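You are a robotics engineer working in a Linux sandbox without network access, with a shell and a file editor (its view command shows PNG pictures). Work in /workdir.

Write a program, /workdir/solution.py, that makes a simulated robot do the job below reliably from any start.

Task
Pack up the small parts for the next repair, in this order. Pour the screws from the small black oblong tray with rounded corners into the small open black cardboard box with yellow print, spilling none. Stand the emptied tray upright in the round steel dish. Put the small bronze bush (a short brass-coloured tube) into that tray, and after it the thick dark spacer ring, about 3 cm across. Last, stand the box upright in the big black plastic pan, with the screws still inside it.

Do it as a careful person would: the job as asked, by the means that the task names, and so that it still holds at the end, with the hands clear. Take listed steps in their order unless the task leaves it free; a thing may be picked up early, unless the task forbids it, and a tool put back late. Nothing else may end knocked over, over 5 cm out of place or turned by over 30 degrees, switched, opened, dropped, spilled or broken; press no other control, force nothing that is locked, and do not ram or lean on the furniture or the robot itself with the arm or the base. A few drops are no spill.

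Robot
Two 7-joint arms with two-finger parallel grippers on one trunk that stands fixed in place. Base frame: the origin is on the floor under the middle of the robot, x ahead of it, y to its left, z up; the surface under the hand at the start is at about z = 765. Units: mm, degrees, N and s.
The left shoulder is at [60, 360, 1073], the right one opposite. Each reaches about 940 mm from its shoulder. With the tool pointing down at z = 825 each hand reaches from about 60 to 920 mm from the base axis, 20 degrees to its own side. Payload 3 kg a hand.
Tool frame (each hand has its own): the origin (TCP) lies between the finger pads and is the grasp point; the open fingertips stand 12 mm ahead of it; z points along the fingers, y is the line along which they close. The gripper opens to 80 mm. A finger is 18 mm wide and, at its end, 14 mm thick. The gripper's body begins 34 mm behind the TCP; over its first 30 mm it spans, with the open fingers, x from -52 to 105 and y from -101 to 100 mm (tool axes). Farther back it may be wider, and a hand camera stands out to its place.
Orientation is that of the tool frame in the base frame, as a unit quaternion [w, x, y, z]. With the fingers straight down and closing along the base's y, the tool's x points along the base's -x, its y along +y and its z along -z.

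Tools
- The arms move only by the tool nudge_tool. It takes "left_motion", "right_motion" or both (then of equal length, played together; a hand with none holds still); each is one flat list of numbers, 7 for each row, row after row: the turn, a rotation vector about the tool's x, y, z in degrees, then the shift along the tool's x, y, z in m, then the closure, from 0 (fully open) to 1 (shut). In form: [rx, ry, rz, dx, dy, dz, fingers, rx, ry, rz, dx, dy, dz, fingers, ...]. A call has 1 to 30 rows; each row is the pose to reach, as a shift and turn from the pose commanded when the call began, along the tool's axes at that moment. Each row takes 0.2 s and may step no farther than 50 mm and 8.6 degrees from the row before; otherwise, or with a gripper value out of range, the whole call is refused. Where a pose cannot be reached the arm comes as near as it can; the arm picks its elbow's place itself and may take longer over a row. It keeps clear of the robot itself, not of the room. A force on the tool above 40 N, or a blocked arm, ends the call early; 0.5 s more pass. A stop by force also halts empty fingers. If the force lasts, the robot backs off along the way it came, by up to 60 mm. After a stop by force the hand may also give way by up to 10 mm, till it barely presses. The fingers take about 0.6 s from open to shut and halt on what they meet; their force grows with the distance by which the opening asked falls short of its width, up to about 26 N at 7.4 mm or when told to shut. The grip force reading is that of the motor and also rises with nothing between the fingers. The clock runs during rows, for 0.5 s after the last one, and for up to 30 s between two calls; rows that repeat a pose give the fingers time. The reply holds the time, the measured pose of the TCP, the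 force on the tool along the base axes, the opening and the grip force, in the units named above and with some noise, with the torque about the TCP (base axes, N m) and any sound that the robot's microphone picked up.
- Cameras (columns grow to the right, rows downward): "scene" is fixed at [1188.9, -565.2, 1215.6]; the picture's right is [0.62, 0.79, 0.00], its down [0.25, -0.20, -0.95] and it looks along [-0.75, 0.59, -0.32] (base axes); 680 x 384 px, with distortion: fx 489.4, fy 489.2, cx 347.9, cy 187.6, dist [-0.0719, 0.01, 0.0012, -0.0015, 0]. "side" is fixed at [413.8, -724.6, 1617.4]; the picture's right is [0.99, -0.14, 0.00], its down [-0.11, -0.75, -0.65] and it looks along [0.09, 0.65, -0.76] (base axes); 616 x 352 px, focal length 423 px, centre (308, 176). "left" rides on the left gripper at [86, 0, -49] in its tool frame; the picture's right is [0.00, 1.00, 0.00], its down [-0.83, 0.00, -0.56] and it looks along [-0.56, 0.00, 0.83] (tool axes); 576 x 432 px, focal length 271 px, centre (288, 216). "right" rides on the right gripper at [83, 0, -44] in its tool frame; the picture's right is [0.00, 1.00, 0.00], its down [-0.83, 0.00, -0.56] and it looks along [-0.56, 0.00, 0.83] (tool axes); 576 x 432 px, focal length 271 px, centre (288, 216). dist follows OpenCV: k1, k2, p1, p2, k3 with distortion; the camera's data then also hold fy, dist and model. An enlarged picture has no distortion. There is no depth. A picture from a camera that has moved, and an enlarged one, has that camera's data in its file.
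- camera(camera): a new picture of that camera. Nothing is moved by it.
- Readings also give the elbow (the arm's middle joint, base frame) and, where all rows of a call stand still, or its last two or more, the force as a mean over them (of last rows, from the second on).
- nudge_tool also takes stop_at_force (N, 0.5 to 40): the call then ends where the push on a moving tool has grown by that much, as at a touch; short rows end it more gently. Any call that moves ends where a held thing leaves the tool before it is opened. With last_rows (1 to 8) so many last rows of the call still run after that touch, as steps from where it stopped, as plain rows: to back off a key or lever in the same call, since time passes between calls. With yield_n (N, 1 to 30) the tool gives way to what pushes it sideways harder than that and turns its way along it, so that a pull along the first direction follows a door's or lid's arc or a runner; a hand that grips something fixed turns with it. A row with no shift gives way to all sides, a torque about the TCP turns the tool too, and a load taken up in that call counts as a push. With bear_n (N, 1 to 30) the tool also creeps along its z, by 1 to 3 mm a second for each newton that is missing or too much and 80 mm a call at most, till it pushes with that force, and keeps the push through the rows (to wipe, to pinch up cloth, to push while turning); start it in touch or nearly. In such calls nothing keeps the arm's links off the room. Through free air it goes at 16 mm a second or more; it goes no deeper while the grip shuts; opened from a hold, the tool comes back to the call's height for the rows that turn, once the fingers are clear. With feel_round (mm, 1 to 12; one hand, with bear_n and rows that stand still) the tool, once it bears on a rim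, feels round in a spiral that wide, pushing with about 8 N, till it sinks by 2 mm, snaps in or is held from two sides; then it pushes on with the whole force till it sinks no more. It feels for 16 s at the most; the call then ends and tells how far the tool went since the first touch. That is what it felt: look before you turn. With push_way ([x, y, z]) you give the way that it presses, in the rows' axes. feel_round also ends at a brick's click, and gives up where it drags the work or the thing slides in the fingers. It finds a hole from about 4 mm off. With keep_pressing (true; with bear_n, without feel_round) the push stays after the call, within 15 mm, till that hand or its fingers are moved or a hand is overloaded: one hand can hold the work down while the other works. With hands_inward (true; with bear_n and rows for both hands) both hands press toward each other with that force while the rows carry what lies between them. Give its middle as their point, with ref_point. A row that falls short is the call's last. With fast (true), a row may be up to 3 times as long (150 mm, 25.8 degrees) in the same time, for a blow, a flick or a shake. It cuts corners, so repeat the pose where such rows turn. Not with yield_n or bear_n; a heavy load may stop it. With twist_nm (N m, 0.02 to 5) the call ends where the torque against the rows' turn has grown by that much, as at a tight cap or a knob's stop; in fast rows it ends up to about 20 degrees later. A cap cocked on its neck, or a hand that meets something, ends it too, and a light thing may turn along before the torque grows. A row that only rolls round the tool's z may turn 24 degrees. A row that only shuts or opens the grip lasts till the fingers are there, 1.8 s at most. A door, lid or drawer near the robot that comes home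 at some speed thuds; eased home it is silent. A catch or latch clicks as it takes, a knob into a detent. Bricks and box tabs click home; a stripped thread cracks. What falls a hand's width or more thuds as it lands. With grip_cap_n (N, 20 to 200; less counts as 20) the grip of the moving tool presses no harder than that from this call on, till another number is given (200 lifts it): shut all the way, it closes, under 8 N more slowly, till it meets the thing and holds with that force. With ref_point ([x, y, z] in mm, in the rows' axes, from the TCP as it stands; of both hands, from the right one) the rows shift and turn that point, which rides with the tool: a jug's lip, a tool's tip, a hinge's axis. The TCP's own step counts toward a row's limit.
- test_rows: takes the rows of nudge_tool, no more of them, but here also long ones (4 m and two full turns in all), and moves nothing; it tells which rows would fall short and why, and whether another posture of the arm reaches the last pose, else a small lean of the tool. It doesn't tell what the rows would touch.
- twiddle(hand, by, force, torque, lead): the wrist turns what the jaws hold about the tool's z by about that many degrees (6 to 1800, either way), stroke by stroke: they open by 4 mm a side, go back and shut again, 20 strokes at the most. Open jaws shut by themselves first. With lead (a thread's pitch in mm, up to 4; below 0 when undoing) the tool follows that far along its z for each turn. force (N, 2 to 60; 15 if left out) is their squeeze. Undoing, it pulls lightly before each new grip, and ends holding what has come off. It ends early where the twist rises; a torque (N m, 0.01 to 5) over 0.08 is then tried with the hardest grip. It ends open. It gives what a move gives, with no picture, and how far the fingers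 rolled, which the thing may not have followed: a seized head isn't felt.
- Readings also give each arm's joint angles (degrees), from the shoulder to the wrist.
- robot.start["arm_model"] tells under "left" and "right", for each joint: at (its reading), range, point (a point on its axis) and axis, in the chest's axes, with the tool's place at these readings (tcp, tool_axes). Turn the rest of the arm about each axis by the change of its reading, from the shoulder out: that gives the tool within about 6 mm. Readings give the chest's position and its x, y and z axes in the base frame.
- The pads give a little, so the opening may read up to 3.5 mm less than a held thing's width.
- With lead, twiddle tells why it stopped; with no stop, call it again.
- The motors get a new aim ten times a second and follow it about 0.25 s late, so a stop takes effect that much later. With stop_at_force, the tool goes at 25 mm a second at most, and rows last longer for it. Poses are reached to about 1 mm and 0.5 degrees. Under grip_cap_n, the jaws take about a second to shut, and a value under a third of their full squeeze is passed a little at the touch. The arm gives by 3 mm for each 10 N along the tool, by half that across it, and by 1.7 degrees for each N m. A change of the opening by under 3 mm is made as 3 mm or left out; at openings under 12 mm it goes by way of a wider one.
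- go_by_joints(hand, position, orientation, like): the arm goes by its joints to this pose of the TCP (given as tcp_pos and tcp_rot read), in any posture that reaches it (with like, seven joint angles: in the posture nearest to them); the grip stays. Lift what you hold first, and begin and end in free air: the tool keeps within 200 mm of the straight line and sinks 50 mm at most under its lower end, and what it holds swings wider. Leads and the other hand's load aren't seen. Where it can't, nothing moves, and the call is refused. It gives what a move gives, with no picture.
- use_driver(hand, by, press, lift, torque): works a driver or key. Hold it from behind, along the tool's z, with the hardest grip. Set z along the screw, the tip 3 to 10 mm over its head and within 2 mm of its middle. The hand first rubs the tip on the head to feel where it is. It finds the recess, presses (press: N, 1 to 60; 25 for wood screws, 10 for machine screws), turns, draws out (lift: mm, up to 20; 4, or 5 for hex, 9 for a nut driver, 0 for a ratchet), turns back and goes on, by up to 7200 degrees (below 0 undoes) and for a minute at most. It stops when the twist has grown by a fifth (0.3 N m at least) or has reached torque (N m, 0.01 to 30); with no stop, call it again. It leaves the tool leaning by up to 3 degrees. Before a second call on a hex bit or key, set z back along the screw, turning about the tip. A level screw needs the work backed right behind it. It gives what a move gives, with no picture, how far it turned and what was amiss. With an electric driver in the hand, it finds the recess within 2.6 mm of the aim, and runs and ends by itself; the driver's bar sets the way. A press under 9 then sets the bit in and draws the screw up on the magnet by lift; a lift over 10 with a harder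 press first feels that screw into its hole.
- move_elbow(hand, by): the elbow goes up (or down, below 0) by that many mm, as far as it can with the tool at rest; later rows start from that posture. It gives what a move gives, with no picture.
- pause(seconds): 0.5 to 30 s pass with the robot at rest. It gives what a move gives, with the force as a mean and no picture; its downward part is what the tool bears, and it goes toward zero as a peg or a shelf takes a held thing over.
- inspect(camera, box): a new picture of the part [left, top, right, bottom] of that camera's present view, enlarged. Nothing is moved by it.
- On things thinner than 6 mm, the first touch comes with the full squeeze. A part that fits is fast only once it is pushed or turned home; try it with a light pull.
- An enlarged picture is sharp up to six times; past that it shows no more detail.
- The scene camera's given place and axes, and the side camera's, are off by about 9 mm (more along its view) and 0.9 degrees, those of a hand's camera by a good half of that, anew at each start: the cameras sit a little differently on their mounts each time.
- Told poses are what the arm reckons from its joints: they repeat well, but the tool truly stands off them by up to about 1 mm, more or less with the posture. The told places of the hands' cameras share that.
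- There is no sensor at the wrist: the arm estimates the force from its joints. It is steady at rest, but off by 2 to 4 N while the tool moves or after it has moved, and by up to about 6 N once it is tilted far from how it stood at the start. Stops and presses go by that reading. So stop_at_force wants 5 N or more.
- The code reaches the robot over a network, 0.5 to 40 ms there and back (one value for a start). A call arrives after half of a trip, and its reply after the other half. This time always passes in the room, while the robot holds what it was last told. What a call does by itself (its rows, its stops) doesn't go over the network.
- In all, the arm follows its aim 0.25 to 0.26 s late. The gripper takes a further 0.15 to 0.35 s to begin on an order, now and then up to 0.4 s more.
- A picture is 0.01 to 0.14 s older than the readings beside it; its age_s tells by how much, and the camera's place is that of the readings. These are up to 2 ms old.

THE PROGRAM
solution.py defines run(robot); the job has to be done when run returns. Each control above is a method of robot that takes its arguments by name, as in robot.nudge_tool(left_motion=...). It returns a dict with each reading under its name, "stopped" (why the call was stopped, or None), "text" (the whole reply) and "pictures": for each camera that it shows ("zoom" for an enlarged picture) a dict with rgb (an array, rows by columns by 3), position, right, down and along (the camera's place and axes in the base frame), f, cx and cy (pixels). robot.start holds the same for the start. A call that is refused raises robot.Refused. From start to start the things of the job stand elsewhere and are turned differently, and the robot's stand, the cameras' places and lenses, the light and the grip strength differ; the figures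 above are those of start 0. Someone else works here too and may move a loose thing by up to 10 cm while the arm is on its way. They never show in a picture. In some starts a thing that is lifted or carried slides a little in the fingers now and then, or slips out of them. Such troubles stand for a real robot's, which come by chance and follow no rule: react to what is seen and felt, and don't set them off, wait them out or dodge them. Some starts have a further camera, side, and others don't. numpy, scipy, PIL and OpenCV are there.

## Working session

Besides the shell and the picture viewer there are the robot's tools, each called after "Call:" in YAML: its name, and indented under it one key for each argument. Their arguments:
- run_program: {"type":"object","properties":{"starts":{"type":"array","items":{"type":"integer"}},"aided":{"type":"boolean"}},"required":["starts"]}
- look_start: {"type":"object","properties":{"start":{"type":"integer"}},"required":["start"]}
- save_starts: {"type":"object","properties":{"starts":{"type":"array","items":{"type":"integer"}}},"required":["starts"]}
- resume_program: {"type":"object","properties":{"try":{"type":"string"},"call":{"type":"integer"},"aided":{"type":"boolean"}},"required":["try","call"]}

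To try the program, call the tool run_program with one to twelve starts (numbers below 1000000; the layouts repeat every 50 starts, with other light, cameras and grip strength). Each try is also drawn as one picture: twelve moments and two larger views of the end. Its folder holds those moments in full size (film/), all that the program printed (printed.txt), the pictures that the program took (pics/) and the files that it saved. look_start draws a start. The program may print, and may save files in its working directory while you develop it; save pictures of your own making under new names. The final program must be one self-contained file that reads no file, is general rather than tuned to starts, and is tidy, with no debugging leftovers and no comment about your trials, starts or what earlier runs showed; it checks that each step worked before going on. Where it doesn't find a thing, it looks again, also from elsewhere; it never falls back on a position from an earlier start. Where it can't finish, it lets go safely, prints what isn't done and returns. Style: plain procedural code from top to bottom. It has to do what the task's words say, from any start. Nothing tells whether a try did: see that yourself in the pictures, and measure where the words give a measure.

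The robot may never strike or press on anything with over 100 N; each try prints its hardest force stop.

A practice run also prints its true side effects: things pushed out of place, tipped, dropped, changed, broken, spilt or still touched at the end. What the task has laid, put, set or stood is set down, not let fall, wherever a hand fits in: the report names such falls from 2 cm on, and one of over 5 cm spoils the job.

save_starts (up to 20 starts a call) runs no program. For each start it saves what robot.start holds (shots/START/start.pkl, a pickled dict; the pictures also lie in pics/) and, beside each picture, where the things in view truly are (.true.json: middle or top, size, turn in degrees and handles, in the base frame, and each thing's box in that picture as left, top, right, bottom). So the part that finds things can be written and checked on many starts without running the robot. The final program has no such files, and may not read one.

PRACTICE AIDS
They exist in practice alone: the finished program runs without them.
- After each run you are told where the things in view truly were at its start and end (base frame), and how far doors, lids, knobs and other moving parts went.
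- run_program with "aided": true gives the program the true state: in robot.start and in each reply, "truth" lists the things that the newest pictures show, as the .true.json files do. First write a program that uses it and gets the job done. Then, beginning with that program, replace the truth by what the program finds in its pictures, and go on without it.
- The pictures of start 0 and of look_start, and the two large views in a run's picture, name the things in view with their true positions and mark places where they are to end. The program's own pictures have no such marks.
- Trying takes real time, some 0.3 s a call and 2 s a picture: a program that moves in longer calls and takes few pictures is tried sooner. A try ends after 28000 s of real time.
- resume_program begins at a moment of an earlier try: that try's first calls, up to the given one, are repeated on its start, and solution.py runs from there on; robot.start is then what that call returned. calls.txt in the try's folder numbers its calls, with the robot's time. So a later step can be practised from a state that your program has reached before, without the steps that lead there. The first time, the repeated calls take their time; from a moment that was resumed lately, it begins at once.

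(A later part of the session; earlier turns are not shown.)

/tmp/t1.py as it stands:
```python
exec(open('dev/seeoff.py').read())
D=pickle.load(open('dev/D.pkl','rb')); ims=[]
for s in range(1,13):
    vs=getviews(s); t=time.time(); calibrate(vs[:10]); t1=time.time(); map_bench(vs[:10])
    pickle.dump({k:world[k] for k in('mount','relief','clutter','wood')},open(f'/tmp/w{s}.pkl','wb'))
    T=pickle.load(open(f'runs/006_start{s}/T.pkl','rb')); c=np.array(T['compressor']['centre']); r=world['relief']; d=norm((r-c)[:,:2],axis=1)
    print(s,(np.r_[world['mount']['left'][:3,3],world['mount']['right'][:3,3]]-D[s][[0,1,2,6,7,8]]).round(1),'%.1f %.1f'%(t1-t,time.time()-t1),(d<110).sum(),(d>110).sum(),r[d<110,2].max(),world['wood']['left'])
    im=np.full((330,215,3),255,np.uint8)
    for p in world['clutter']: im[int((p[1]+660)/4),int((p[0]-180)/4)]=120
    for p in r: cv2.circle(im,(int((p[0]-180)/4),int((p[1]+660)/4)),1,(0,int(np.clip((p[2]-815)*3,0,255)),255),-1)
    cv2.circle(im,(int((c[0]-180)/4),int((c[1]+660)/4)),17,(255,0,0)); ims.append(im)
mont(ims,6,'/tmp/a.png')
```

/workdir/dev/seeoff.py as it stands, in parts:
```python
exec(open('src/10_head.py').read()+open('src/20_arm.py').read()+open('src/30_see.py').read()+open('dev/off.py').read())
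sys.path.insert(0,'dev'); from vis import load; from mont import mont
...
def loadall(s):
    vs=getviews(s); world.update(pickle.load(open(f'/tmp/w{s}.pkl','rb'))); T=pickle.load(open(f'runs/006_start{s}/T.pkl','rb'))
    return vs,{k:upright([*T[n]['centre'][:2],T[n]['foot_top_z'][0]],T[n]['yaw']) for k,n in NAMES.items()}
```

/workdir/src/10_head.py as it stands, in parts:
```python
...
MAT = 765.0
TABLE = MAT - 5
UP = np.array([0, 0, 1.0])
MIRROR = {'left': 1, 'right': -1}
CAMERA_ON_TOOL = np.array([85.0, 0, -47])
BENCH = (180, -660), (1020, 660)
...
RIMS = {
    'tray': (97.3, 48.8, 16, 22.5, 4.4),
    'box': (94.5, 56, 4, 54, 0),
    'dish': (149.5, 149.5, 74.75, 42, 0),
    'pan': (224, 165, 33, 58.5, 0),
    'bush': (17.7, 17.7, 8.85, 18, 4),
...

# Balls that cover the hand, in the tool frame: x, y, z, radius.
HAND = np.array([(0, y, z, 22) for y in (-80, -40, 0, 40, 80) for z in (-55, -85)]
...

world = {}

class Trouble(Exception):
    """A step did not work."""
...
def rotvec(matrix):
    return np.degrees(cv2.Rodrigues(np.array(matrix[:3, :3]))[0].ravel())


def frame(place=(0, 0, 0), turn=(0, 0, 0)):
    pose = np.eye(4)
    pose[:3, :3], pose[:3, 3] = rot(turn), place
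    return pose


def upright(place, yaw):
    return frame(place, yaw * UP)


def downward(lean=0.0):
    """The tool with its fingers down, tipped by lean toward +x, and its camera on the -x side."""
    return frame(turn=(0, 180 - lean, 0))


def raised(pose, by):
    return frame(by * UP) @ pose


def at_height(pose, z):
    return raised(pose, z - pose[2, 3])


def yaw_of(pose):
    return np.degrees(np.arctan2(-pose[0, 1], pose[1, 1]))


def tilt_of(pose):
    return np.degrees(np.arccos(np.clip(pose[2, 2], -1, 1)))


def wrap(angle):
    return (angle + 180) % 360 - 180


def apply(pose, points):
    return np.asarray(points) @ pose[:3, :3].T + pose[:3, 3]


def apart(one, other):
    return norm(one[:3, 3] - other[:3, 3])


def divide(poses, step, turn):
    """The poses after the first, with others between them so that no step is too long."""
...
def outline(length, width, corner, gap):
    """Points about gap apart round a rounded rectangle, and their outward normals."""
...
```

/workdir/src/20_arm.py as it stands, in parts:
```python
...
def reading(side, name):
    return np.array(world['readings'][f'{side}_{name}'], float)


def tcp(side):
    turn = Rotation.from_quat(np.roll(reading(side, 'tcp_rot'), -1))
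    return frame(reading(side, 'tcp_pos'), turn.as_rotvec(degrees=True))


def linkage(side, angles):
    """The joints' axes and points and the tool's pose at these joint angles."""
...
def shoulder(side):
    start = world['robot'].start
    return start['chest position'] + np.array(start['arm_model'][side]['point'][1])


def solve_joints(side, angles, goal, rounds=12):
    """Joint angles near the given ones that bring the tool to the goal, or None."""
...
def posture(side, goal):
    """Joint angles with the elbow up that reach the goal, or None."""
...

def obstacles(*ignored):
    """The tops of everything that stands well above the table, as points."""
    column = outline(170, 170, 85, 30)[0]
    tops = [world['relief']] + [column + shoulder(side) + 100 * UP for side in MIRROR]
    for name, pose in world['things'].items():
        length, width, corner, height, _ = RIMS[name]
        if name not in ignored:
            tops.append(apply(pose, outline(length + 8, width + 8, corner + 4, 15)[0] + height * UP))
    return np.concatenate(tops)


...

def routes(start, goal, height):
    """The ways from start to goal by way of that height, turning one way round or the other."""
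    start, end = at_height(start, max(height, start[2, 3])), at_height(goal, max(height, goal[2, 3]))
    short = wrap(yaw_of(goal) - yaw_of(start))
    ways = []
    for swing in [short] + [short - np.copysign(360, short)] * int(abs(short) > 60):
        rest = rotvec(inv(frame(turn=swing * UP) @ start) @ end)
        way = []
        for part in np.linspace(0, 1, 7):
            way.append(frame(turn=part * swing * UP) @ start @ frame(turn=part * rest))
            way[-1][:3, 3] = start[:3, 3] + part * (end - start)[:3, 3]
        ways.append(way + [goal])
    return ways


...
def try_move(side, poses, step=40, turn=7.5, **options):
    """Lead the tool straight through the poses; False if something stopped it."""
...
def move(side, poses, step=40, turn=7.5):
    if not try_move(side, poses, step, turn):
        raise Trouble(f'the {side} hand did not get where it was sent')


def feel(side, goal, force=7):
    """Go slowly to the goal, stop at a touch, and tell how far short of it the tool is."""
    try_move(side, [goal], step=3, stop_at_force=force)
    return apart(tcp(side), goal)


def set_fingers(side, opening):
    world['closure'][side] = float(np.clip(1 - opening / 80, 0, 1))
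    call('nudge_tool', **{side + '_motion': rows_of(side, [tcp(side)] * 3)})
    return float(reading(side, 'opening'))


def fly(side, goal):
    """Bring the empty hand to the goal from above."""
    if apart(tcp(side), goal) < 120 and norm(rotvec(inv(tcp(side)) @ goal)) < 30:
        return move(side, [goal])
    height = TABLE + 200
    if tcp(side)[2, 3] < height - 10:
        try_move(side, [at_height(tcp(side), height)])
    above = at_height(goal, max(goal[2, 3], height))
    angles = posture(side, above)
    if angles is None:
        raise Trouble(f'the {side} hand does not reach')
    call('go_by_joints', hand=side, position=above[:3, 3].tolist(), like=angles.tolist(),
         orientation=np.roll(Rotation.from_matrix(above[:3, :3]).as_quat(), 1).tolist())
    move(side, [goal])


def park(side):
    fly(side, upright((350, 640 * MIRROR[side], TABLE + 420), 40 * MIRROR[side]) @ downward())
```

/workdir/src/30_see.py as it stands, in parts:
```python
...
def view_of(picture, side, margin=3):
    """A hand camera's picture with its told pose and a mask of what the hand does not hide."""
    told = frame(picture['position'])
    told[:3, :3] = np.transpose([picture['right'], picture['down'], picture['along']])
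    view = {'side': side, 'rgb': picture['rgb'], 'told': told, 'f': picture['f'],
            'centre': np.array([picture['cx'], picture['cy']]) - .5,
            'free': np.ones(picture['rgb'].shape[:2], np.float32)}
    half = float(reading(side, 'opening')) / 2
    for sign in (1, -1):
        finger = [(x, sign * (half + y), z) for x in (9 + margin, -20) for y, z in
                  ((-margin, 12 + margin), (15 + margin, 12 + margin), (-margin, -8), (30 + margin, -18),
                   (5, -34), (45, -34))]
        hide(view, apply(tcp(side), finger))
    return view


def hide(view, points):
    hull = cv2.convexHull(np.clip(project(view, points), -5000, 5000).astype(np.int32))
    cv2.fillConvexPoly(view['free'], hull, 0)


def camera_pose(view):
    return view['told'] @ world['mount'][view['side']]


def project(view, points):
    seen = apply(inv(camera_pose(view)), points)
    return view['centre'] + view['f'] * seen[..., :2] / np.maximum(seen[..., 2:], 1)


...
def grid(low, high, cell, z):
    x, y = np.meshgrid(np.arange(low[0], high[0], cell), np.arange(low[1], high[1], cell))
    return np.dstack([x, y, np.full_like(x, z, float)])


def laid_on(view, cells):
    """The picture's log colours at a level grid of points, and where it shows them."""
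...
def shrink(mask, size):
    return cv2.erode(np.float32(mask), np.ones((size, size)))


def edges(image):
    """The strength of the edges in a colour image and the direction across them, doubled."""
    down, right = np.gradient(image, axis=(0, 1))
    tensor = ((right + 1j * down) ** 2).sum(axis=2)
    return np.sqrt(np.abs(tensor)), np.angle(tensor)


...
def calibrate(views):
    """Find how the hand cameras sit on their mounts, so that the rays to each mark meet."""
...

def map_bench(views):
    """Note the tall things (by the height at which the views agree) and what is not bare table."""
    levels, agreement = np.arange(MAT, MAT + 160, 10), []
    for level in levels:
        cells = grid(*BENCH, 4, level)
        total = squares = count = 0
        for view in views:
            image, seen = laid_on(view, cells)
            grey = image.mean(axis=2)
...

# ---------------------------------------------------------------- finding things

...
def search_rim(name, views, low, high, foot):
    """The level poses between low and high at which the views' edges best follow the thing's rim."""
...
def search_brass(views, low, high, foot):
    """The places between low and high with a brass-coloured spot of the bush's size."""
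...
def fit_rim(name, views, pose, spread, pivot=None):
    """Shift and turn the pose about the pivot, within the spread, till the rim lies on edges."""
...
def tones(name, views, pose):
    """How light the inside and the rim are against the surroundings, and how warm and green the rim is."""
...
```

View /tmp/a.png

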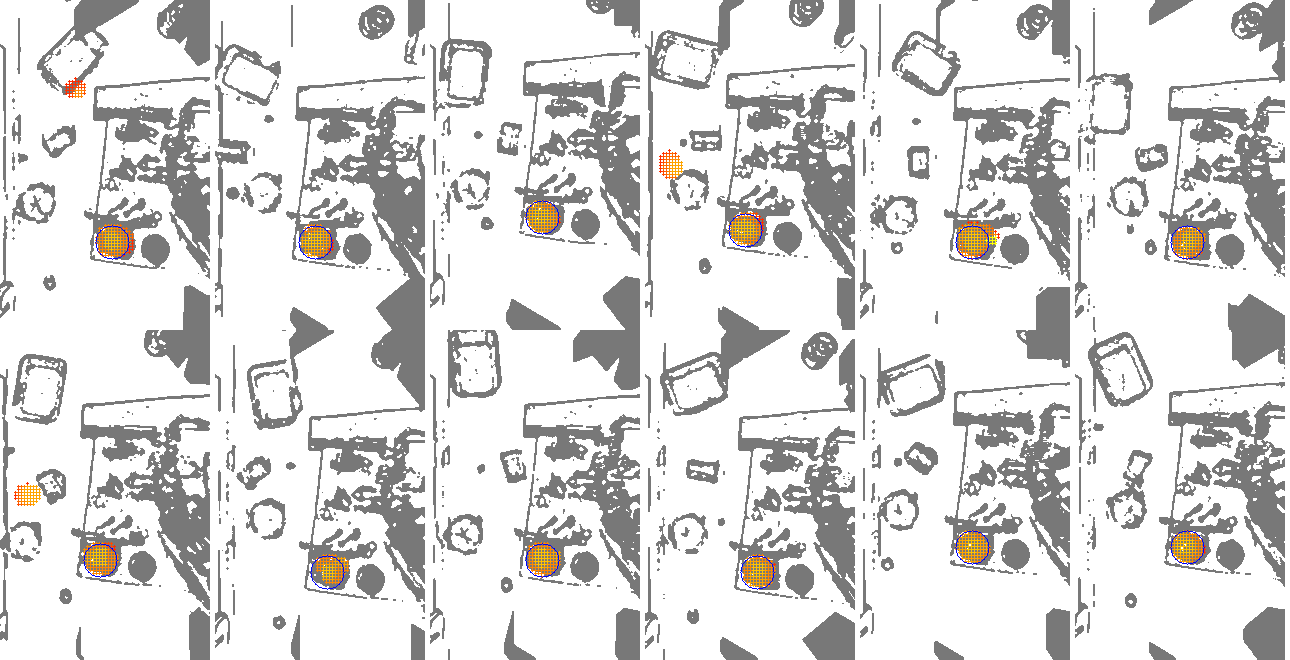

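```bash
cd /workdir && python - <<'EOF'
s=open('src/30_see.py').read()
a=s.index('def map_bench'); b=s.index('# ---------------------------------------------------------------- finding things')
s=s[:a]+'''def map_clutter(views):
    """Note what is not bare table, and the table's colour in each camera."""
    cells = grid(*BENCH, 4, TABLE)
    laid = [laid_on(view, cells) for view in views]
    busy = sum(seen * (edges(image)[0] > .12) for image, seen in laid) >= .6 * sum(seen for _, seen in laid)
    world['clutter'] = cells[cv2.medianBlur(np.uint8(busy), 3) > 0]
    for side in MIRROR:
        bare = [image[seen * shrink(~busy, 21) > 0] for view, (image, seen) in zip(views, laid) if view['side'] == side]
        world['wood'][side] = np.median(np.concatenate(bare), axis=0)
    return busy


def map_tall_things(views, busy):
    """Note the tops of tall things, by the height at which the views agree."""
    levels, agreement = np.arange(MAT, MAT + 160, 10), []
    for level in levels:
        cells = grid(*BENCH, 4, level)
        total = squares = count = 0
        for view in views:
            image, seen = laid_on(view, cells)
            grey = image.mean(axis=2)
            grey -= cv2.GaussianBlur(grey, (0, 0), 4)
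            grey *= seen / np.sqrt(cv2.blur(grey * grey, (9, 9)) + .01)
            total, squares, count = total + grey, squares + grey * grey, count + seen
        pairs = cv2.blur(count * (count - 1), (9, 9))
        agreement.append(cv2.blur(total * total - squares, (9, 9)) / np.maximum(pairs, 6))
    agreement = np.array(agreement)
    sure = agreement.max(axis=0) > np.maximum(.2, agreement[:2].max(axis=0) + .1)
    top = cv2.medianBlur(np.float32(np.where(sure, levels[agreement.argmax(axis=0)], MAT)), 5)
    tall = cv2.morphologyEx(np.uint8((top > MAT + 50) & busy), cv2.MORPH_CLOSE, np.ones((3, 3)))
    tall = cv2.morphologyEx(tall, cv2.MORPH_OPEN, cv2.getStructuringElement(cv2.MORPH_ELLIPSE, (13, 13)))
    cells[..., 2] = cv2.dilate(top * tall, cv2.getStructuringElement(cv2.MORPH_ELLIPSE, (9, 9))) + 5
    world['relief'] = cells[::3, ::3][cells[::3, ::3, 2] > MAT]


'''+s[b:]
open('src/30_see.py','w').write(s)
EOF
sed -i "s/map_bench(vs\[:10\])/world['wood']={}; map_tall_things(vs[:10],map_clutter(vs[:10]))/" /tmp/t1.py; python /tmp/t1.py | awk '{print $1,$(NF-5),$(NF-4),$(NF-3)}' | tr '\n' '|'
cat > /tmp/t2.py <<'EOF'
exec(open('dev/seeoff.py').read())
for name in sys.argv[1:]:
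  A=[];B=[];C=[]
  for s in range(1,13):
    vs,T=loadall(s); t=T[name]; foot=t[2,3]
    S=lambda views,lo,hi: search_brass(views,lo,hi,foot) if name=='bush' else search_rim(name,views,lo,hi,foot)
    c=S(vs[2:10],*BENCH)
    for sc,p in c: (A if apart(p,t)<8 else B).append(np.r_[sc,tones(name,vs[2:10],p),s,p[:2,3]])
    for v in vs[10:]:
        uv=project(v,t[:3,3])
        if v['zoom'] or apart(camera_pose(v),t)>(360 if name in('pan','tray') else 260) or not(100<uv[0]<476 and 60<uv[1]<300): continue
        c=S([v],t[:2,3]-130,t[:2,3]+130)
        for sc,p in c:
            if apart(p,t)<8:
                t0=time.time(); f,q=(sc,p) if name=='bush' else fit_rim(name,[v],p,(2,2,0,0,0,2*(RIMS[name][0]>RIMS[name][1])))
                C.append(np.r_[sc,tones(name,[v],q),f,(inv(t)@q)[:2,3],(yaw_of(q)-yaw_of(t)+90)%180-90])
            elif apart(p,t)>RIMS[name][1]*.8: B.append(np.r_[sc,tones(name,[v],p),-s,p[:2,3]])
  A,B,C=map(np.array,(A,B,C)); print(name,len(A),len(C))
  print(' far  ',A[:,:5].min(0),A[:,:5].max(0)); print(' near ',C.min(0),C.max(0),C[:,6:8].mean(0))
  B=B[np.argsort(-B[:,0])]; seen=[]
  for b in B[:40]:
      if len(seen)<4 and not any(np.abs(b[1:5]-x).max()<.3 for x in seen): seen.append(b[1:5]); print('  false',b)
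EOF
python /tmp/t2.py tray dish bush > /tmp/o1 2>&1 & python /tmp/t2.py box pan ring > /tmp/o2 2>&1; wait; echo; cat /tmp/o1 /tmp/o2
```

```text
1 119 0 880.0|2 96 0 880.0|3 0 880.0 [5.46|4 104 0 880.0|5 126 0 900.0|6 100 0 880.0|7 0 880.0 [5.48|8 82 0 880.0|9 101 0 880.0|10 100 0 880.0|11 99 0 880.0|12 98 0 880.0|
tray 12 12
 far   [ 0.42 -0.9  -0.19 -0.41 -0.04] [ 0.46 -0.78  0.2  -0.26 -0.01]
 near  [ 0.38 -0.85  0.09 -0.39 -0.04  0.35  0.06 -0.98 -0.22] [ 0.41 -0.77  0.21 -0.23 -0.02  0.38  1.62  1.12  0.32] [0.6  0.28]
  false [  0.32  -0.52  -0.42  -1.09   0.77  11.   918.51  78.51]
  false [  0.31  -0.5   -0.55  -1.42   0.85  -6.   918.03 178.24]
  false [  0.27  -0.18   0.05  -1.24   0.76   2.   879.47 164.72]
  false [  0.26  -0.07  -0.06  -1.73   1.05   9.   931.52 115.92]
dish 12 12
 far   [ 0.33 -0.27 -0.37 -0.27  0.01] [ 0.39  0.17 -0.08 -0.15  0.02]
 near  [  0.29   0.01  -0.43  -0.19  -0.     0.25  -0.58  -1.83 -90.  ] [ 0.33  0.23 -0.25 -0.01  0.03  0.31  0.9   1.14 86.  ] [ 0.19 -0.09]
  false [  0.2   -0.84  -0.64   0.17  -0.01  12.   624.   201.  ]
  false [   0.18   -1.18   -1.2    -0.11   -0.01    7.    354.   -369.  ]
  false [  0.18  -0.77  -0.31   0.26  -0.06   7.   576.   264.  ]
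  false [  0.17  -0.29  -0.55  -1.03   0.57   6.   948.   150.  ]
bush 12 11
 far   [ 0.26 -1.33 -0.57  0.19  0.06] [ 0.34 -0.76 -0.33  0.3   0.09]
 near  [  0.28  -1.62  -0.8    0.27   0.08   0.28  -2.07  -2.   -63.  ] [ 0.34 -0.82 -0.37  0.38  0.12  0.34  4.12  2.66 86.  ] [ 0.45 -0.19]
  false [   0.27   -0.04   -0.01    0.62   -0.21    1.    927.   -210.  ]
  false [   0.25   -0.21   -0.42    0.14    0.08  -11.    377.   -145.  ]
  false [   0.23   -0.38   -0.34   -0.17    0.      2.   1019.    219.  ]
  false [   0.2     0.46    0.08    0.79    0.22   11.    699.   -263.  ]
box 12 12
 far   [ 0.34 -1.11 -1.09 -0.17  0.02] [ 0.47 -0.51 -0.64 -0.06  0.03]
 near  [ 0.32 -1.02 -1.06 -0.16  0.02  0.34 -2.46 -4.41 -0.49] [ 0.4  -0.62 -0.82 -0.06  0.04  0.4   2.05  0.32  0.83] [ 0.07 -1.65]
  false [  0.3   -0.62  -0.37  -1.07   0.61   5.   893.07 168.8 ]
  false [  0.28  -0.42  -0.34  -1.5    0.95  11.   906.13  71.73]
  false [  0.28  -1.25  -1.23  -0.25  -0.03   6.   247.2  -73.87]
  false [  0.27  -1.31  -0.81  -0.24  -0.03  10.   249.07 -45.87]
pan 12 12
 far   [ 0.37 -1.39 -1.39 -0.25 -0.03] [ 0.48 -1.07 -1.06 -0.12  0.01]
 near  [ 0.34 -1.06 -1.2  -0.3  -0.02  0.3  -1.69 -0.93 -0.38] [ 0.43 -0.78 -0.89 -0.19  0.    0.48  1.24  1.98  0.47] [-0.45  0.33]
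  false [  0.27  -0.71  -0.29  -1.45   0.95  11.   960.   108.  ]
  false [  0.22  -0.36  -0.23  -1.19   0.7    7.   918.   147.  ]
  false [  0.19   0.09  -0.01  -0.    -0.     5.   303.   -39.  ]
  false [   0.19   -0.28   -0.12    1.87    0.77    4.   1014.    -81.  ]
ring 12 13
 far   [ 0.31 -1.49 -0.88 -0.26 -0.07] [ 0.39 -0.78 -0.72 -0.06 -0.04]
 near  [  0.28  -1.25  -1.05  -0.32  -0.06   0.31  -0.77  -1.38 -90.  ] [ 0.34 -0.7  -0.69 -0.13 -0.03  0.38  1.1   0.62 89.  ] [ 0.1  -0.26]
  false [  0.28  -0.06  -0.41   0.11  -0.05   5.   800.4  199.2 ]
  false [  0.22   0.31  -0.12  -0.23  -0.02   1.   652.8  295.2 ]
  false [  0.21  -0.39  -0.69  -0.21  -0.07   3.   799.2  238.8 ]
  false [  0.21  -1.02  -0.58  -0.3   -0.06   6.   793.2  342.  ]
```

```bash
cd /workdir
cat > mk.sh <<'EOF'
#!/bin/sh
cd /workdir; cat src/10_head.py src/20_arm.py src/30_see.py src/35_find.py src/40_job.py > solution.py
[ -n "$1" ] && cat src/$1.py >> solution.py
python -m py_compile solution.py
EOF
chmod +x mk.sh
python - <<'EOF'
s=open('src/10_head.py').read()
a=s.index('# Balls that cover'); b=s.index('world = {}')
s=s[:a]+'''# The least and the most that tones() may give for each thing.
TONES = {
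    'tray': ((-3, -.9, -.7, -.15), (-.4, .9, 0, .12)),
    'box': ((-3, -3, -.45, -.08), (-.3, -.35, .2, .15)),
    'dish': ((-2, -1, -.55, -.1), (.8, .5, .15, .12)),
    'pan': ((-3, -3, -.55, -.1), (-.45, -.5, .1, .1)),
    'bush': ((-3, -1.4, .05, .02), (-.3, .1, .8, .3)),
    'ring': ((-3, -3, -.55, -.15), (-.25, -.45, .03, .04)),
}

# How high over its foot a container's floor is, and how far its load's middle may be off its own.
FLOORS = {'dish': (14, (14, 14)), 'tray': (2, (40, 16)), 'pan': (4, (45, 30))}

# The fingers' opening before the grasp and what they read once shut on the thing.
GRIPS = {'tray': (13, 3), 'box': (80, 66), 'bush': (40, 17.5), 'ring': (55, 33)}

# Balls that cover the hand without its fingers, in the tool frame: x, y, z, radius.
HAND = np.array([(x, y, -45, 12) for x in (-9, 9) for y in range(-90, 91, 20)]
                + [(0, y, -80, 28) for y in (-75, -35, 35, 75)]
                + [(90, 0, -60, 22), (-40, 0, -58, 17), (0, 0, -130, 55), (0, 0, -230, 60)], float)

'''+s[b:]
open('src/10_head.py','w').write(s)

s=open('src/20_arm.py').read()
a=s.index('def obstacles'); b=s.index('def routes')
s=s[:a]+'''def rims(*ignored):
    """Points along the rims of the things."""
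    return np.concatenate([apply(pose, outline(*RIMS[name][:3], 10)[0] + RIMS[name][3] * UP)
                           for name, pose in world['things'].items() if name not in ignored])


def obstacles(*ignored):
    """The tops of the things, of whatever else is tall and of the arms' own columns, as points."""
    columns = [outline(170, 170, 85, 30)[0] + shoulder(side) + 100 * UP for side in MIRROR]
    return np.concatenate([rims(*ignored), world['relief'], *columns])


def gaps(middles, tops):
    """How far each of the middles is from the nearest post that ends in one of the tops."""
    offsets = middles[:, None] - tops
    offsets[..., 2] = np.maximum(offsets[..., 2], 0)
    return norm(offsets, axis=2).min(axis=1)


def clearance(side, angles, tops):
    """How far the hand, the wrist and the forearm stay from the mat and from the tops."""
    axes, points, tool = linkage(side, angles)
    arm = [points[5] + back * axes[4] - out * MIRROR[side] * axes[5]
           for back, out in ((0, 0), (0, 70), (80, 60), (100, 0), (170, 20), (250, 0))]
    middles, radii = np.r_[apply(tool, HAND[:, :3]), arm], np.r_[HAND[:, 3], np.full(len(arm), 68)]
    return (np.minimum(gaps(middles, tops), middles[:, 2] - MAT) - radii).min()


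def rehearse(side, angles, poses, tops):
    """The cost of leading the tool through the poses (infinite if it can't) and the last joint angles."""
    low, high = np.transpose(world['robot'].start['arm_model'][side]['range'])
    room, slack, travel = 30, 25, 0
    for pose in divide([linkage(side, angles)[2]] + poses, 60, 16):
        before, angles = angles, solve_joints(side, angles, pose)
        room = -1 if angles is None else min(room, clearance(side, angles, tops))
        if room < 0:
            return np.inf, None
        slack = min(slack, (angles - low).min(), (high - angles).min())
        travel += np.abs(angles - before).max()
    return travel / 30 + (30 - room) ** 2 / 20 + (25 - slack) ** 2 / 15, angles


'''+s[b:]
a=s.index('def fly')
s=s[:a]+'''def fly(side, goal):
    """Bring the empty hand to the goal from above."""
    if apart(tcp(side), goal) > 120 or norm(rotvec(inv(tcp(side)) @ goal)) > 30:
        if tcp(side)[2, 3] < FLYING - 10:
            try_move(side, [at_height(tcp(side), FLYING)])
        above = at_height(goal, max(goal[2, 3], FLYING))
        angles = posture(side, above)
        if angles is None or tcp(side)[2, 3] < FLYING - 30:
            raise Trouble(f'the {side} hand cannot get there')
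        call('go_by_joints', hand=side, position=above[:3, 3].tolist(), like=angles.tolist(),
             orientation=np.roll(Rotation.from_matrix(above[:3, :3]).as_quat(), 1).tolist())
    if apart(tcp(side), goal) > 2 or norm(rotvec(inv(tcp(side)) @ goal)) > 2:
        move(side, [goal])


def free_hands():
    return [side for side in MIRROR if not world['held'] or world['held']['side'] != side]


def make_way(working=None):
    """Park the empty hands, all but the working one, out to their sides."""
    for side in free_hands():
        if side != working:
            fly(side, upright((350, 640 * MIRROR[side], TABLE + 420), 40 * MIRROR[side]) @ downward())

'''
open('src/20_arm.py','w').write(s)
s=open('src/10_head.py').read()
s=s.replace("UP = np.array","FLYING = TABLE + 200\nCARRYING = TABLE + 110\nUP = np.array",1)
open('src/10_head.py','w').write(s)
s=open('src/30_see.py').read()
s=s.replace("""        bare = [image[seen * shrink(~busy, 21) > 0] for view, (image, seen) in zip(views, laid) if view['side'] == side]
        world['wood'][side] = np.median(np.concatenate(bare), axis=0)""","""        bare = np.concatenate([image[seen * shrink(~busy, 21) > 0]
                               for view, (image, seen) in zip(views, laid) if view['side'] == side])
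        world['wood'][side] = np.median(bare[bare[:, 0] <= np.percentile(bare[:, 0], 60)], axis=0)""")
s=s.replace("""        hide(view, apply(tcp(side), finger))
    return view""","""        hide(view, apply(tcp(side), finger))
    return view""")
open('src/30_see.py','w').write(s)
EOF
cat > src/35_find.py <<'EOF'

def recognise(name, views, low, high, feet, guess=None, plain=True):
    """The thing's pose between low and high, standing at one of the heights feet, or None.

    One view fixes only the place and the turn; several give the height and the tilt too.
    Its tones are checked only where the surroundings are plain.
    """
    length, width = RIMS[name][:2]
    found = sorted((entry for foot in feet for entry in search_rim(name, views, low, high, foot)),
                   key=lambda entry: -entry[0])
    poses = [pose for score, pose in found if score > .14 and (not plain or looks_like(name, views, pose))][:2]
    loose = float(len(views) > 1 and len(feet) > 1)
    spread = (2, 2, 4 * loose, 5 * loose, 5 * loose, 2 * (length > width))
    fits = [fit_rim(name, views, pose, spread) for pose in poses + [guess] * (guess is not None)]
    fits = [(score, pose) for score, pose in fits if not plain or looks_like(name, views, pose)]
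    score, pose = max(fits, key=lambda entry: entry[0], default=(0, None))
    return pose if score > (.2 if plain else .14) else None


def looks_like(name, views, pose):
    found, (least, most) = tones(name, views, pose), TONES[name]
    return bool(np.all((found > least) & (found < most)))


def remember(name, pose):
    """Keep the thing's pose, turned as much like its last one as its shape allows."""
    if name in world['things']:
        turn = wrap(yaw_of(world['things'][name]) - yaw_of(pose))
        pose = pose @ frame(turn=UP * (turn if RIMS[name][0] == RIMS[name][1] else 180 * round(turn / 180)))
    world['things'][name] = pose
    return pose


def camera_at(place, heading, lean):
    """The tool's pose that puts its camera at the place."""
    return upright(place, heading) @ downward(lean) @ frame(-CAMERA_ON_TOOL)


def look_over_bench(shift=0):
    views = []
    for side in free_hands():
        make_way(side)
        for x, y, height, heading, lean in ((420, 480, 430, 0, -30), (480, 260, 400, 55, -20), (570, 380, 390, -70, -15),
                                            (660, 150, 320, -20, 0), (640, 70, 360, 45, -20), (400, 110, 390, -30, -28)):
            place = (x + shift, (y - shift) * MIRROR[side], TABLE + height - shift)
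            try:
                fly(side, camera_at(place, heading * MIRROR[side], lean))
            except (Trouble, world['robot'].Refused):
                continue
            views.append(snap(side, 9))
    return views


def look_round(spot):
    """Up to three views of the spot from different directions."""
    views = []
    for side in sorted(free_hands(), key=lambda side: abs(norm((spot - shoulder(side))[:2]) - 550)):
        x, y, _ = spot - shoulder(side)
        for swing, lean in ((0, -15), (75, -12), (-75, -12), (40, 0), (-40, 0), (0, 15), (35, 20), (-35, 20)):
            heading = np.degrees(np.arctan2(y, x)) + swing
            sight = (upright(spot, heading) @ downward(lean + 34))[:3, 2]
            pose = camera_at(spot - 290 * sight, heading, lean)
            pose = at_height(pose, max(pose[2, 3], FLYING))
            if len(views) < 3 and posture(side, pose) is not None:
                try:
                    make_way(side)
                    fly(side, pose)
                except (Trouble, world['robot'].Refused):
                    continue
                views.append(snap(side))
    return views


def survey():
    """Calibrate the hand cameras, map the bench and find the six things."""
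    views = look_over_bench()
    calibrate(views)
    map_tall_things(views, map_clutter(views))
    for name in RIMS:
        pose = recognise(name, views, *BENCH, [MAT if name == 'tray' else TABLE])
        if pose is not None:
            remember(name, pose)
    for name in RIMS:
        if name not in world['things']:
            find(name)


def find(name, spot=None):
    """Look for a thing afresh: round the spot where it was last, then over the whole bench."""
    feet = [TABLE, TABLE + 8, TABLE + 16, TABLE + 28, TABLE + 42, TABLE + 54]
    pose = None
    if spot is not None:
        spot = np.r_[spot[:2], TABLE + 15]
        views, low, high = look_round(spot), spot[:2] - 130, spot[:2] + 130
        pose = recognise(name, views, low, high, feet)
        if pose is None and name in ('bush', 'ring') and 'tray' in world['things']:
            pose = seen_in_tray(name, views)
        if pose is None and name == 'bush':
            pose = fallen_bush(views, low, high, feet[:3])
    if pose is None:
        views = look_over_bench(35)
        pose = recognise(name, views, *BENCH, [MAT if name == 'tray' else TABLE])
        if pose is None and name == 'bush':
            pose = fallen_bush(views, *BENCH, [TABLE])
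    if pose is None:
        raise Trouble(f'the {name} is nowhere to be seen')
    if tilt_of(pose) < 4:
        pose = upright(pose[:3, 3], yaw_of(pose))
    return remember(name, pose)


def fallen_bush(views, low, high, feet):
    """The bush by its colour alone, however it lies."""
    found = [(score, pose) for foot in feet for score, pose in search_brass(views, low, high, foot)
             if score > .15 and not covers('box', pose, 12)]
    return max(found, key=lambda entry: entry[0], default=(0, None))[1]


def covers(name, pose, margin=0):
    """Whether the pose lies within the outline of the named thing."""
    offset = np.abs((inv(world['things'][name]) @ pose)[:2, 3])
    return bool(np.all(offset < np.array(RIMS[name][:2]) / 2 + margin))


def seen_in_tray(name, views):
    """The pose of the bush or the ring on the tray's floor, or None."""
    tray = world['things']['tray']
    low, high, floor = tray[:2, 3] - 42, tray[:2, 3] + 42, [tray[2, 3] + FLOORS['tray'][0]]
    pose = fallen_bush(views, low, high, floor) if name == 'bush' else recognise(name, views, low, high, floor, plain=False)
    return pose if pose is not None and covers('tray', pose, -8) else None


def look(side):
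    """A view from the hand as it stands, which also shows how the tray sits in its fingers."""
    view, held = snap(side), world['held']
    if held and held['side'] == side:
        name, pose = held['name'], tcp(side) @ inv(held['grasp'])
        if name == 'tray':
            score, pose = fit_rim(name, [view], pose, (2.5, .7, 2.5, 1, 6, 1), tcp(side))
            if score < .15:
                raise Trouble('the tray is not in the fingers as it should be')
            held['grasp'] = inv(pose) @ tcp(side)
        length, width, corner, height, _ = RIMS[name]
        rim, normals = outline(length + 5, width + 5, corner, 8)
        hide(view, apply(pose, np.r_[rim + height * UP, rim + 8 * normals * (name == 'box') - 8 * UP * (name != 'tray')]))
    return view


def locate(name, view):
    """Bring the thing's pose up to date from a view; tell how far it was off, or None if it is not seen."""
    before = world['things'][name]
    low, high = before[:2, 3] - 125, before[:2, 3] + 125
    pose = recognise(name, [view], low, high, [before[2, 3]], before)
    if pose is None and name == 'bush':
        pose = fallen_bush([view], low, high, [before[2, 3]])
    if pose is None:
        return None
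    return norm(apply(remember(name, pose), (50, 0, 0)) - apply(before, (50, 0, 0))) / 2 + apart(pose, before) / 2

EOF
cat > src/40_job.py <<'EOF'

# ---------------------------------------------------------------- picking and putting

def grasps(name):
    """The ways to take a thing: a cost, the thing's pose turned to suit and the tool's pose on it."""
    thing, others = world['things'][name], rims(name)
    if name == 'tray':
        turns, tools = (0, 180), [frame((-34, 21.5 * wall, 28), 180 * UP) @ downward(-37) for wall in (1, -1)]
    else:
        turns, height = ((0, 180), 38) if name == 'box' else (range(0, 360, 30), 16.5)
        tools = [frame(height * UP) @ downward(-lean) for lean in (25, 12)]
    half = GRIPS[name][0] / 2
    fingers = [(0, sign * (half + out), z) for sign in (1, -1) for out, z in ((7, 3), (15, -20))]
    for turn in turns:
        pose = thing @ frame(turn=turn * UP)
        for rank, grasp in enumerate(tools):
            tight = max(0, 22 - gaps(apply(pose @ grasp, fingers), others).min())
            yield 8 * rank + 4 * tight, pose, grasp


def hover(pose):
    return raised(pose, 62)


def plan_carry(side, angles, goals, tops):
    """The cheapest way to one of the goals, each a cost, the poses to go through and a label."""
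    start, best = linkage(side, angles)[2], (np.inf, None, None)
    for extra, poses, label in goals:
        for way in routes(start, poses[0], CARRYING) if extra < best[0] else ():
            cost = extra + rehearse(side, angles, way + poses[1:], tops)[0]
            if cost < best[0]:
                best = (cost, way, label)
    return best


def plan_pick(name, goals_for):
    """The cheapest hand and grasp, counting the way on to the goals that goals_for gives for them."""
    tops, options = obstacles(name), []
    for extra, pose, grasp in grasps(name):
        for side in MIRROR:
            angles = posture(side, at_height(pose @ grasp, FLYING))
            if angles is not None:
                cost, angles = rehearse(side, angles, [pose @ grasp, hover(pose @ grasp)], tops)
                options.append({'cost': cost + extra, 'side': side, 'pose': pose, 'grasp': grasp, 'angles': angles})
    best = {'cost': np.inf}
    for option in sorted(options, key=lambda option: option['cost']):
        if option['cost'] < best['cost']:
            option['cost'] += plan_carry(option['side'], option['angles'], goals_for(option), tops)[0]
            best = min(best, option, key=lambda option: option['cost'])
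    return best


def pick(name, plan):
    if plan['cost'] == np.inf:
        raise Trouble(f'there is no way to take the {name}')
    side, grasp, (opening, width) = plan['side'], plan['grasp'], GRIPS[name]
    world['things'][name] = plan['pose']
    make_way(side)
    set_fingers(side, opening)
    for _ in range(4):
        fly(side, hover(world['things'][name] @ grasp))
        off = locate(name, look(side))
        if off is None:
            world['lost'] = name, world['things'][name][:3, 3]
            raise Trouble(f'the {name} is not where it was')
        if off > 25:
            raise Trouble(f'the {name} has been moved')
        if off < 6:
            break
    goal = world['things'][name] @ grasp
    move(side, [hover(goal), raised(goal, 32)], 15)
    if feel(side, goal) > 2.5:
        raise Trouble(f'the fingers met something on the way down to the {name}')
    if abs(set_fingers(side, 0) - width) > 1.5 + width / 8:
        set_fingers(side, opening)
        raise Trouble(f'the fingers did not close on the {name}')
    world['held'] = {'side': side, 'name': name, 'grasp': grasp}
    move(side, [raised(goal, 12)], 6)
    move(side, [hover(goal)], 15)


def holding():
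    return world['held'] is not None and float(reading(world['held']['side'], 'opening')) > 1.3


def carry(target, goals_for):
    """Carry the held thing over the target, wherever that is by then; give the chosen goal's label."""
    held = world['held']
    side, name = held['side'], held['name']
    for _ in range(4):
        _, way, label = plan_carry(side, reading(side, 'joint angles'), goals_for(held), obstacles(name))
        if way is None:
            raise Trouble(f'there is no way to carry the {name} on')
        move(side, way, 25, 6)
        if not holding():
            raise Trouble(f'the {name} has left the fingers')
        off = locate(target, look(side)) if target else 0
        if off is None:
            move(side, [raised(tcp(side), 90)], 25)
            if locate(target, look(side)) is None:
                world['lost'] = target, None
                raise Trouble(f'the {target} is not where it was')
        elif off < 10:
            return label
    raise Trouble(f'the {target} does not stay in place')


def placing(target, places):
    """Goals for standing a thing at one of the places, each a cost and a pose in the target's frame."""
    def goals_for(hold):
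        base = world['things'][target] if target else np.eye(4)
        over = {'tray': 48, 'dish': 55, 'pan': 85, None: 40}[target]
        return [(cost, [raised(base @ place @ hold['grasp'], over), base @ place @ hold['grasp']], place)
                for cost, place in places]
    return goals_for


def put(target, places):
    held = world['held']
    side, name = held['side'], held['name']
    place = carry(target, placing(target, places))
    pose = world['things'][target] @ place if target else place
    goal = pose @ held['grasp']
    move(side, [at_height(goal, tcp(side)[2, 3]), raised(goal, 28)], 15)
    short = feel(side, raised(goal, -8)) - 8
    if not -6.5 < short < (25 if name == 'box' else 12):
        raise Trouble(f'the {name} did not come to stand where it should')
    let_go()
    remember(name, pose)
    return side


def let_go():
    side, name = world['held']['side'], world['held']['name']
    world['held'] = None
    set_fingers(side, float(reading(side, 'opening')) + {'tray': 10, 'box': 14}.get(name, 6))
    move(side, [raised(tcp(side), 26)], 8)
    move(side, [raised(tcp(side), 45)], 20)


def transfer(name, target, places):
    if not world['held']:
        pick(name, plan_pick(name, placing(target, places)))
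    return put(target, places)


def stands_in(name, target):
    floor, leeway = FLOORS[target]
    within = inv(world['things'][target]) @ world['things'][name]
    return (not world['held'] and np.all(np.abs(within[:2, 3]) < leeway) and abs(within[2, 3] - floor) < 7
            and tilt_of(within) < 8)


def confirm(name, target, side):
    """Check in a picture that the thing has come to stand in the target."""
    view = look(side)
    locate(target, view)
    pose = seen_in_tray(name, [view]) if target == 'tray' else None
    if pose is not None:
        remember(name, pose)
    elif target == 'tray' or locate(name, view) is None:
        find(name, world['things'][target][:3, 3])
    if not stands_in(name, target):
        raise Trouble(f'the {name} is not in the {target}')


# ---------------------------------------------------------------- pouring

def pouring(box, turn, grasp, angles):
    """The tool's poses that tip the tray by these angles, its far lip over the middle of the box."""
    poses = []
    for angle in angles:
        height = RIMS['box'][3] + 14 + np.interp(angle, (0, 30, 90), (35, 25, 0))
        lip = upright(box[:3, 3] + height * UP, yaw_of(box) + turn) @ frame((-6, 0, 0), (0, angle, 0))
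        poses.append(lip @ frame((-45, 0, -22)) @ grasp)
    return poses


def pour_goals(hold, box=None):
    """Goals for pouring across the box, or nearly so."""
    box = world['things']['box'] if box is None else box
    return [(abs(skew) / 2, pouring(box, across + skew, hold['grasp'], np.linspace(0, TIPPED, 7)), across + skew)
            for skew in (0, -12, 12, -24, 24) for across in (90, 270)]


def free_spots(name):
    """Places on the bare table with room for the thing, the nearest first."""
    thing = world['things'][name]
    clutter = world['clutter'][norm(world['clutter'] - world['first'][name][:3, 3], axis=1) > 80]
    taken = np.r_[clutter, rims(name)]
    spots = grid((250, -350), (600, 400), 25, TABLE).reshape(-1, 3)
    spots = [spot for spot in spots if norm((taken - spot)[:, :2], axis=1).min() > 80]
    return sorted(spots, key=lambda spot: norm(spot - thing[:3, 3]))


def box_places(hold):
    """Free places where the box would be well set for the pour."""
    side, tops, places = hold['side'], obstacles('box', 'tray'), []
    for spot in free_spots('box'):
        x, y, _ = spot - shoulder(side)
        for swing in (85, 105, 65, 125) if 450 < np.hypot(x, y) < 680 else ():
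            box = upright(spot, np.degrees(np.arctan2(y, x)) + swing * MIRROR[side] - 90)
            goals = pour_goals(hold, box)[MIRROR[side] < 0:][:1]
            if plan_carry(side, hold['angles'], goals, tops)[0] < EASY_POUR - 10:
                places += [(0, box), (0, box @ frame(turn=180 * UP))]
                break
        if len(places) >= 6:
            break
    return places


def screws_left(view):
    """Whether something bright and sharp-edged lies in the held tray."""
    return False


def pour():
    if not world['held'] or world['held']['name'] == 'box':
        plan = plan_pick('tray', pour_goals)
        if plan['cost'] > EASY_POUR or world['held']:
            bare = plan_pick('tray', lambda hold: [(0, [linkage(hold['side'], hold['angles'])[2]], None)])
            places = box_places(bare) if bare['cost'] < np.inf else []
            if places:
                side = transfer('box', None, places)
                locate('box', look(side))
                plan = plan_pick('tray', pour_goals)
        pick('tray', plan)
    held = world['held']
    side, turn = held['side'], carry('box', pour_goals)

    def tip(first, last, pace):
        angles = np.linspace(first, last, int(abs(last - first) / 10) + 2)
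        move(side, pouring(world['things']['box'], turn, held['grasp'], angles), 15, pace)

    tip(0, 50, 3)
    off = locate('box', look(side))
    if off is None or off > 12:
        tip(50, 0, 5)
        raise Trouble('the box has been moved')
    tip(50, 95, 4)
    tip(95, TIPPED, 1.5)
    left = screws_left(snap(side))
    tip(TIPPED, 0, 7)
    if left or screws_left(snap(side)):
        raise Trouble('there are screws left in the tray')


# ---------------------------------------------------------------- the other steps

def stand_tray():
    if not stands_in('tray', 'dish'):
        places = [(0, upright(FLOORS['dish'][0] * UP, turn)) for turn in range(0, 360, 20)]
        confirm('tray', 'dish', transfer('tray', 'dish', places))


def put_bush():
    if not stands_in('bush', 'tray'):
        places = [(0, upright((15 * end, 0, FLOORS['tray'][0]), turn)) for end in (1, -1) for turn in (90, 270)]
        confirm('bush', 'tray', transfer('bush', 'tray', places))


def along_tray(name):
    return (inv(world['things']['tray']) @ world['things'][name])[0, 3]


def shove_bush():
    """With shut fingers, slide the bush to the tray's end so that the ring has room."""
    end = np.copysign(1, along_tray('bush'))
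    tray, tops = world['things']['tray'], obstacles('tray', 'bush')
    best = (np.inf, None, None)
    for side in MIRROR:
        for turn in (90, 270):
            for lean in (25, 12):
                tool = upright(19.5 * UP, turn) @ downward(-lean)
                angles = posture(side, at_height(tray @ tool, FLYING))
                if angles is not None:
                    cost = rehearse(side, angles, [tray @ tool], tops)[0] + apart(tcp(side), tray) / 50 - lean / 3
                    best = min(best, (cost, side, tool), key=lambda entry: entry[0])
    _, side, tool = best
    if side is None:
        raise Trouble('there is no way to reach into the tray')
    make_way(side)
    set_fingers(side, 0)
    fly(side, raised(tray @ tool, 50))
    confirm('bush', 'tray', side)
    tray = world['things']['tray']
    start, finish = (tray @ frame((along * end, 0, 0)) @ tool for along in (max(abs(along_tray('bush')) - 32, -25), 12.5))
    move(side, [raised(start, 50), raised(start, 26)], 15)
    if feel(side, start) < 2.5:
        feel(side, finish)
    move(side, [frame(tray[:3, :3] @ (-5 * end, 0, 0)) @ tcp(side)], 5)
    move(side, [raised(tcp(side), 50)], 12)
    confirm('bush', 'tray', side)


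def put_ring():
    if not stands_in('ring', 'tray'):
        if not world['held'] and abs(along_tray('bush')) < 31:
            shove_bush()
        end = np.copysign(1, along_tray('bush'))
        places = [(0, upright((-9.5 * end, 0, FLOORS['tray'][0]), turn)) for turn in (90, 270)]
        confirm('ring', 'tray', transfer('ring', 'tray', places))


def stand_box():
    if not stands_in('box', 'pan'):
        places = [(abs(skew) / 3, upright(FLOORS['pan'][0] * UP, turn + skew)) for skew in (0, -15, 15) for turn in (0, 180)]
        confirm('box', 'pan', transfer('box', 'pan', places))


def recover():
    """After a trouble: get clear of the things and look for whatever has gone astray."""
    if world['held'] and not holding():
        world['lost'] = world['held']['name'], tcp(world['held']['side'])[:3, 3]
        world['held'] = None
    for side in MIRROR:
        if tcp(side)[2, 3] < CARRYING:
            try_move(side, [at_height(tcp(side), CARRYING + 5)], 15)
    if world['lost']:
        find(*world['lost'])
        world['lost'] = None


def give_up():
    """Stand whatever is held on the table and take the hands away."""
    try:
        if holding():
            name = world['held']['name']
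            put(None, [(0, upright(spot, turn)) for spot in free_spots(name)[:8] for turn in range(0, 360, 45)])
        make_way()
    except (Trouble, world['robot'].Refused) as trouble:
        print(f'The hands could not be cleared: {trouble}')


def run(robot):
    world.update(robot=robot, readings=robot.start, things={}, wood={}, held=None, lost=None,
                 closure={side: 0.0 for side in MIRROR}, mount={side: np.eye(4) for side in MIRROR})
    steps = [('find the things', survey), ('pour the screws into the box', pour),
             ('stand the tray in the dish', stand_tray), ('put the bush into the tray', put_bush),
             ('put the ring into the tray', put_ring), ('stand the box in the pan', stand_box),
             ('take the hands away', make_way)]
    for index, (task, step) in enumerate(steps):
        for attempt in range(6):
            try:
                if attempt:
                    recover()
                step()
                world.setdefault('first', dict(world['things']))
                break
            except (Trouble, robot.Refused) as trouble:
                print(f'Trying to {task}: {trouble}.')
        else:
            give_up()
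            print('Not done: ' + '; '.join(task for task, _ in steps[index:]) + '.')
            return
    print('The job is done.')
EOF
sed -i "s/^CARRYING.*/&\nTIPPED = 126\nEASY_POUR = 60/" src/10_head.py
cat > src/dbg.py <<'EOF'


import time, pickle, traceback
NAMES={'tray':'screw tray','box':'box of wood screws','dish':'steel parts dish','pan':'drain pan','ring':'spacer ring','bush':'bronze bush'}
TR={}; LOG=[]; VIEWS=[]; ERR=[]; SCREWS=[]
_call=call
def call(control,**a):
    p0={s:tcp(s)[:3,3] for s in MIRROR}; held=world['held'] and world['held']['name']
    r=_call(control,**a)
    if r.get('stopped') and 'as was asked' not in r['stopped']: print(' STOP',str(r['stopped'])[:70],r['clock'],held)
    if 'clock' in r: LOG.append((control,r['clock'],tcp('left'),tcp('right'),r['left_opening'],r['right_opening'],r.get('truth'),held))
    for t in r.get('truth',[]):
        for k,n in NAMES.items():
            if t['name']==n:
                if k in TR and not(held==k or held in('tray',) and k in('bush','ring')) and norm(np.array(t['centre'])-TR[k]['centre'])>20 and k!='bush':
                    c=np.array(TR[k]['centre'])
                    print(' MOVED',k,(t['centre']-c).astype(int),t['yaw']-TR[k]['yaw'],r.get('clock'),control,min((round(norm(tcp(s)[:3,3]-c)),round(norm(p0[s]-c))) for s in MIRROR))
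                TR[k]=t
    return r
def true(k):
    t=TR[k]; return upright([*t['centre'][:2],t['centre'][2]-t['size'][2]/2],t['yaw'])
_snap=snap
def snap(side,margin=3):
    v=_snap(side,margin); v['note']=dict(things=dict(world['things']),held=world['held'] and dict(world['held']),tcp=tcp(side),truth=dict(TR),clock=world['readings']['clock'],by=[f.name for f in traceback.extract_stack()[-5:-1]],screws=[t for t in world['readings'].get('truth',[]) if t['name']=='screw'])
    VIEWS.append(v); return v
_remember=remember
def remember(k,p):
    p=_remember(k,p); by=traceback.extract_stack()[-2].name
    if k in TR and by!='put':
        e=(p-true(k))[:3,3]; ERR.append((k,by,e))
        if norm(e)>(4.5 if k in('box','pan') else 3): print(' err',k,by,e.round(1),'tilt',round(tilt_of(p)),TR[k]['tilt'])
    return p
_pick=pick
def pick(k,plan):
    print(k,plan.get('side'),round(min(plan['cost'],999)),end=' ; ',flush=True); _pick(k,plan)
_recover=recover
def recover():
    h=world['held'] and world['held']['name']
    if h in TR and not holding(): print(' dropped',h,TR[h]['centre'],TR[h]['tilt'],'tcp',tcp(world['held']['side'])[:3,3].round())
    _recover()
_run=run
def run(robot):
    try: _run(robot)
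    finally:
        if len(TR)==6:
            rel=lambda a,b:(*apply(inv(true(b)),TR[a]['centre']).round().astype(int).tolist(),TR[a]['tilt'])
            print('END',rel('tray','dish'),rel('bush','tray'),rel('ring','tray'),rel('box','pan'))
        for v in VIEWS: v['free']=np.packbits(v['free']>.5,axis=1); v['rgb']=cv2.imencode('.png',v['rgb'])[1]
        pickle.dump(dict(log=LOG,views=VIEWS,err=ERR,world={k:v for k,v in world.items() if k not in('robot','readings')}),open('log.pkl','wb'))
EOF
./mk.sh dbg; df -h /workdir | tail -1
```

```text
/dev/vda        252G  1.9G   80G   3% /
```

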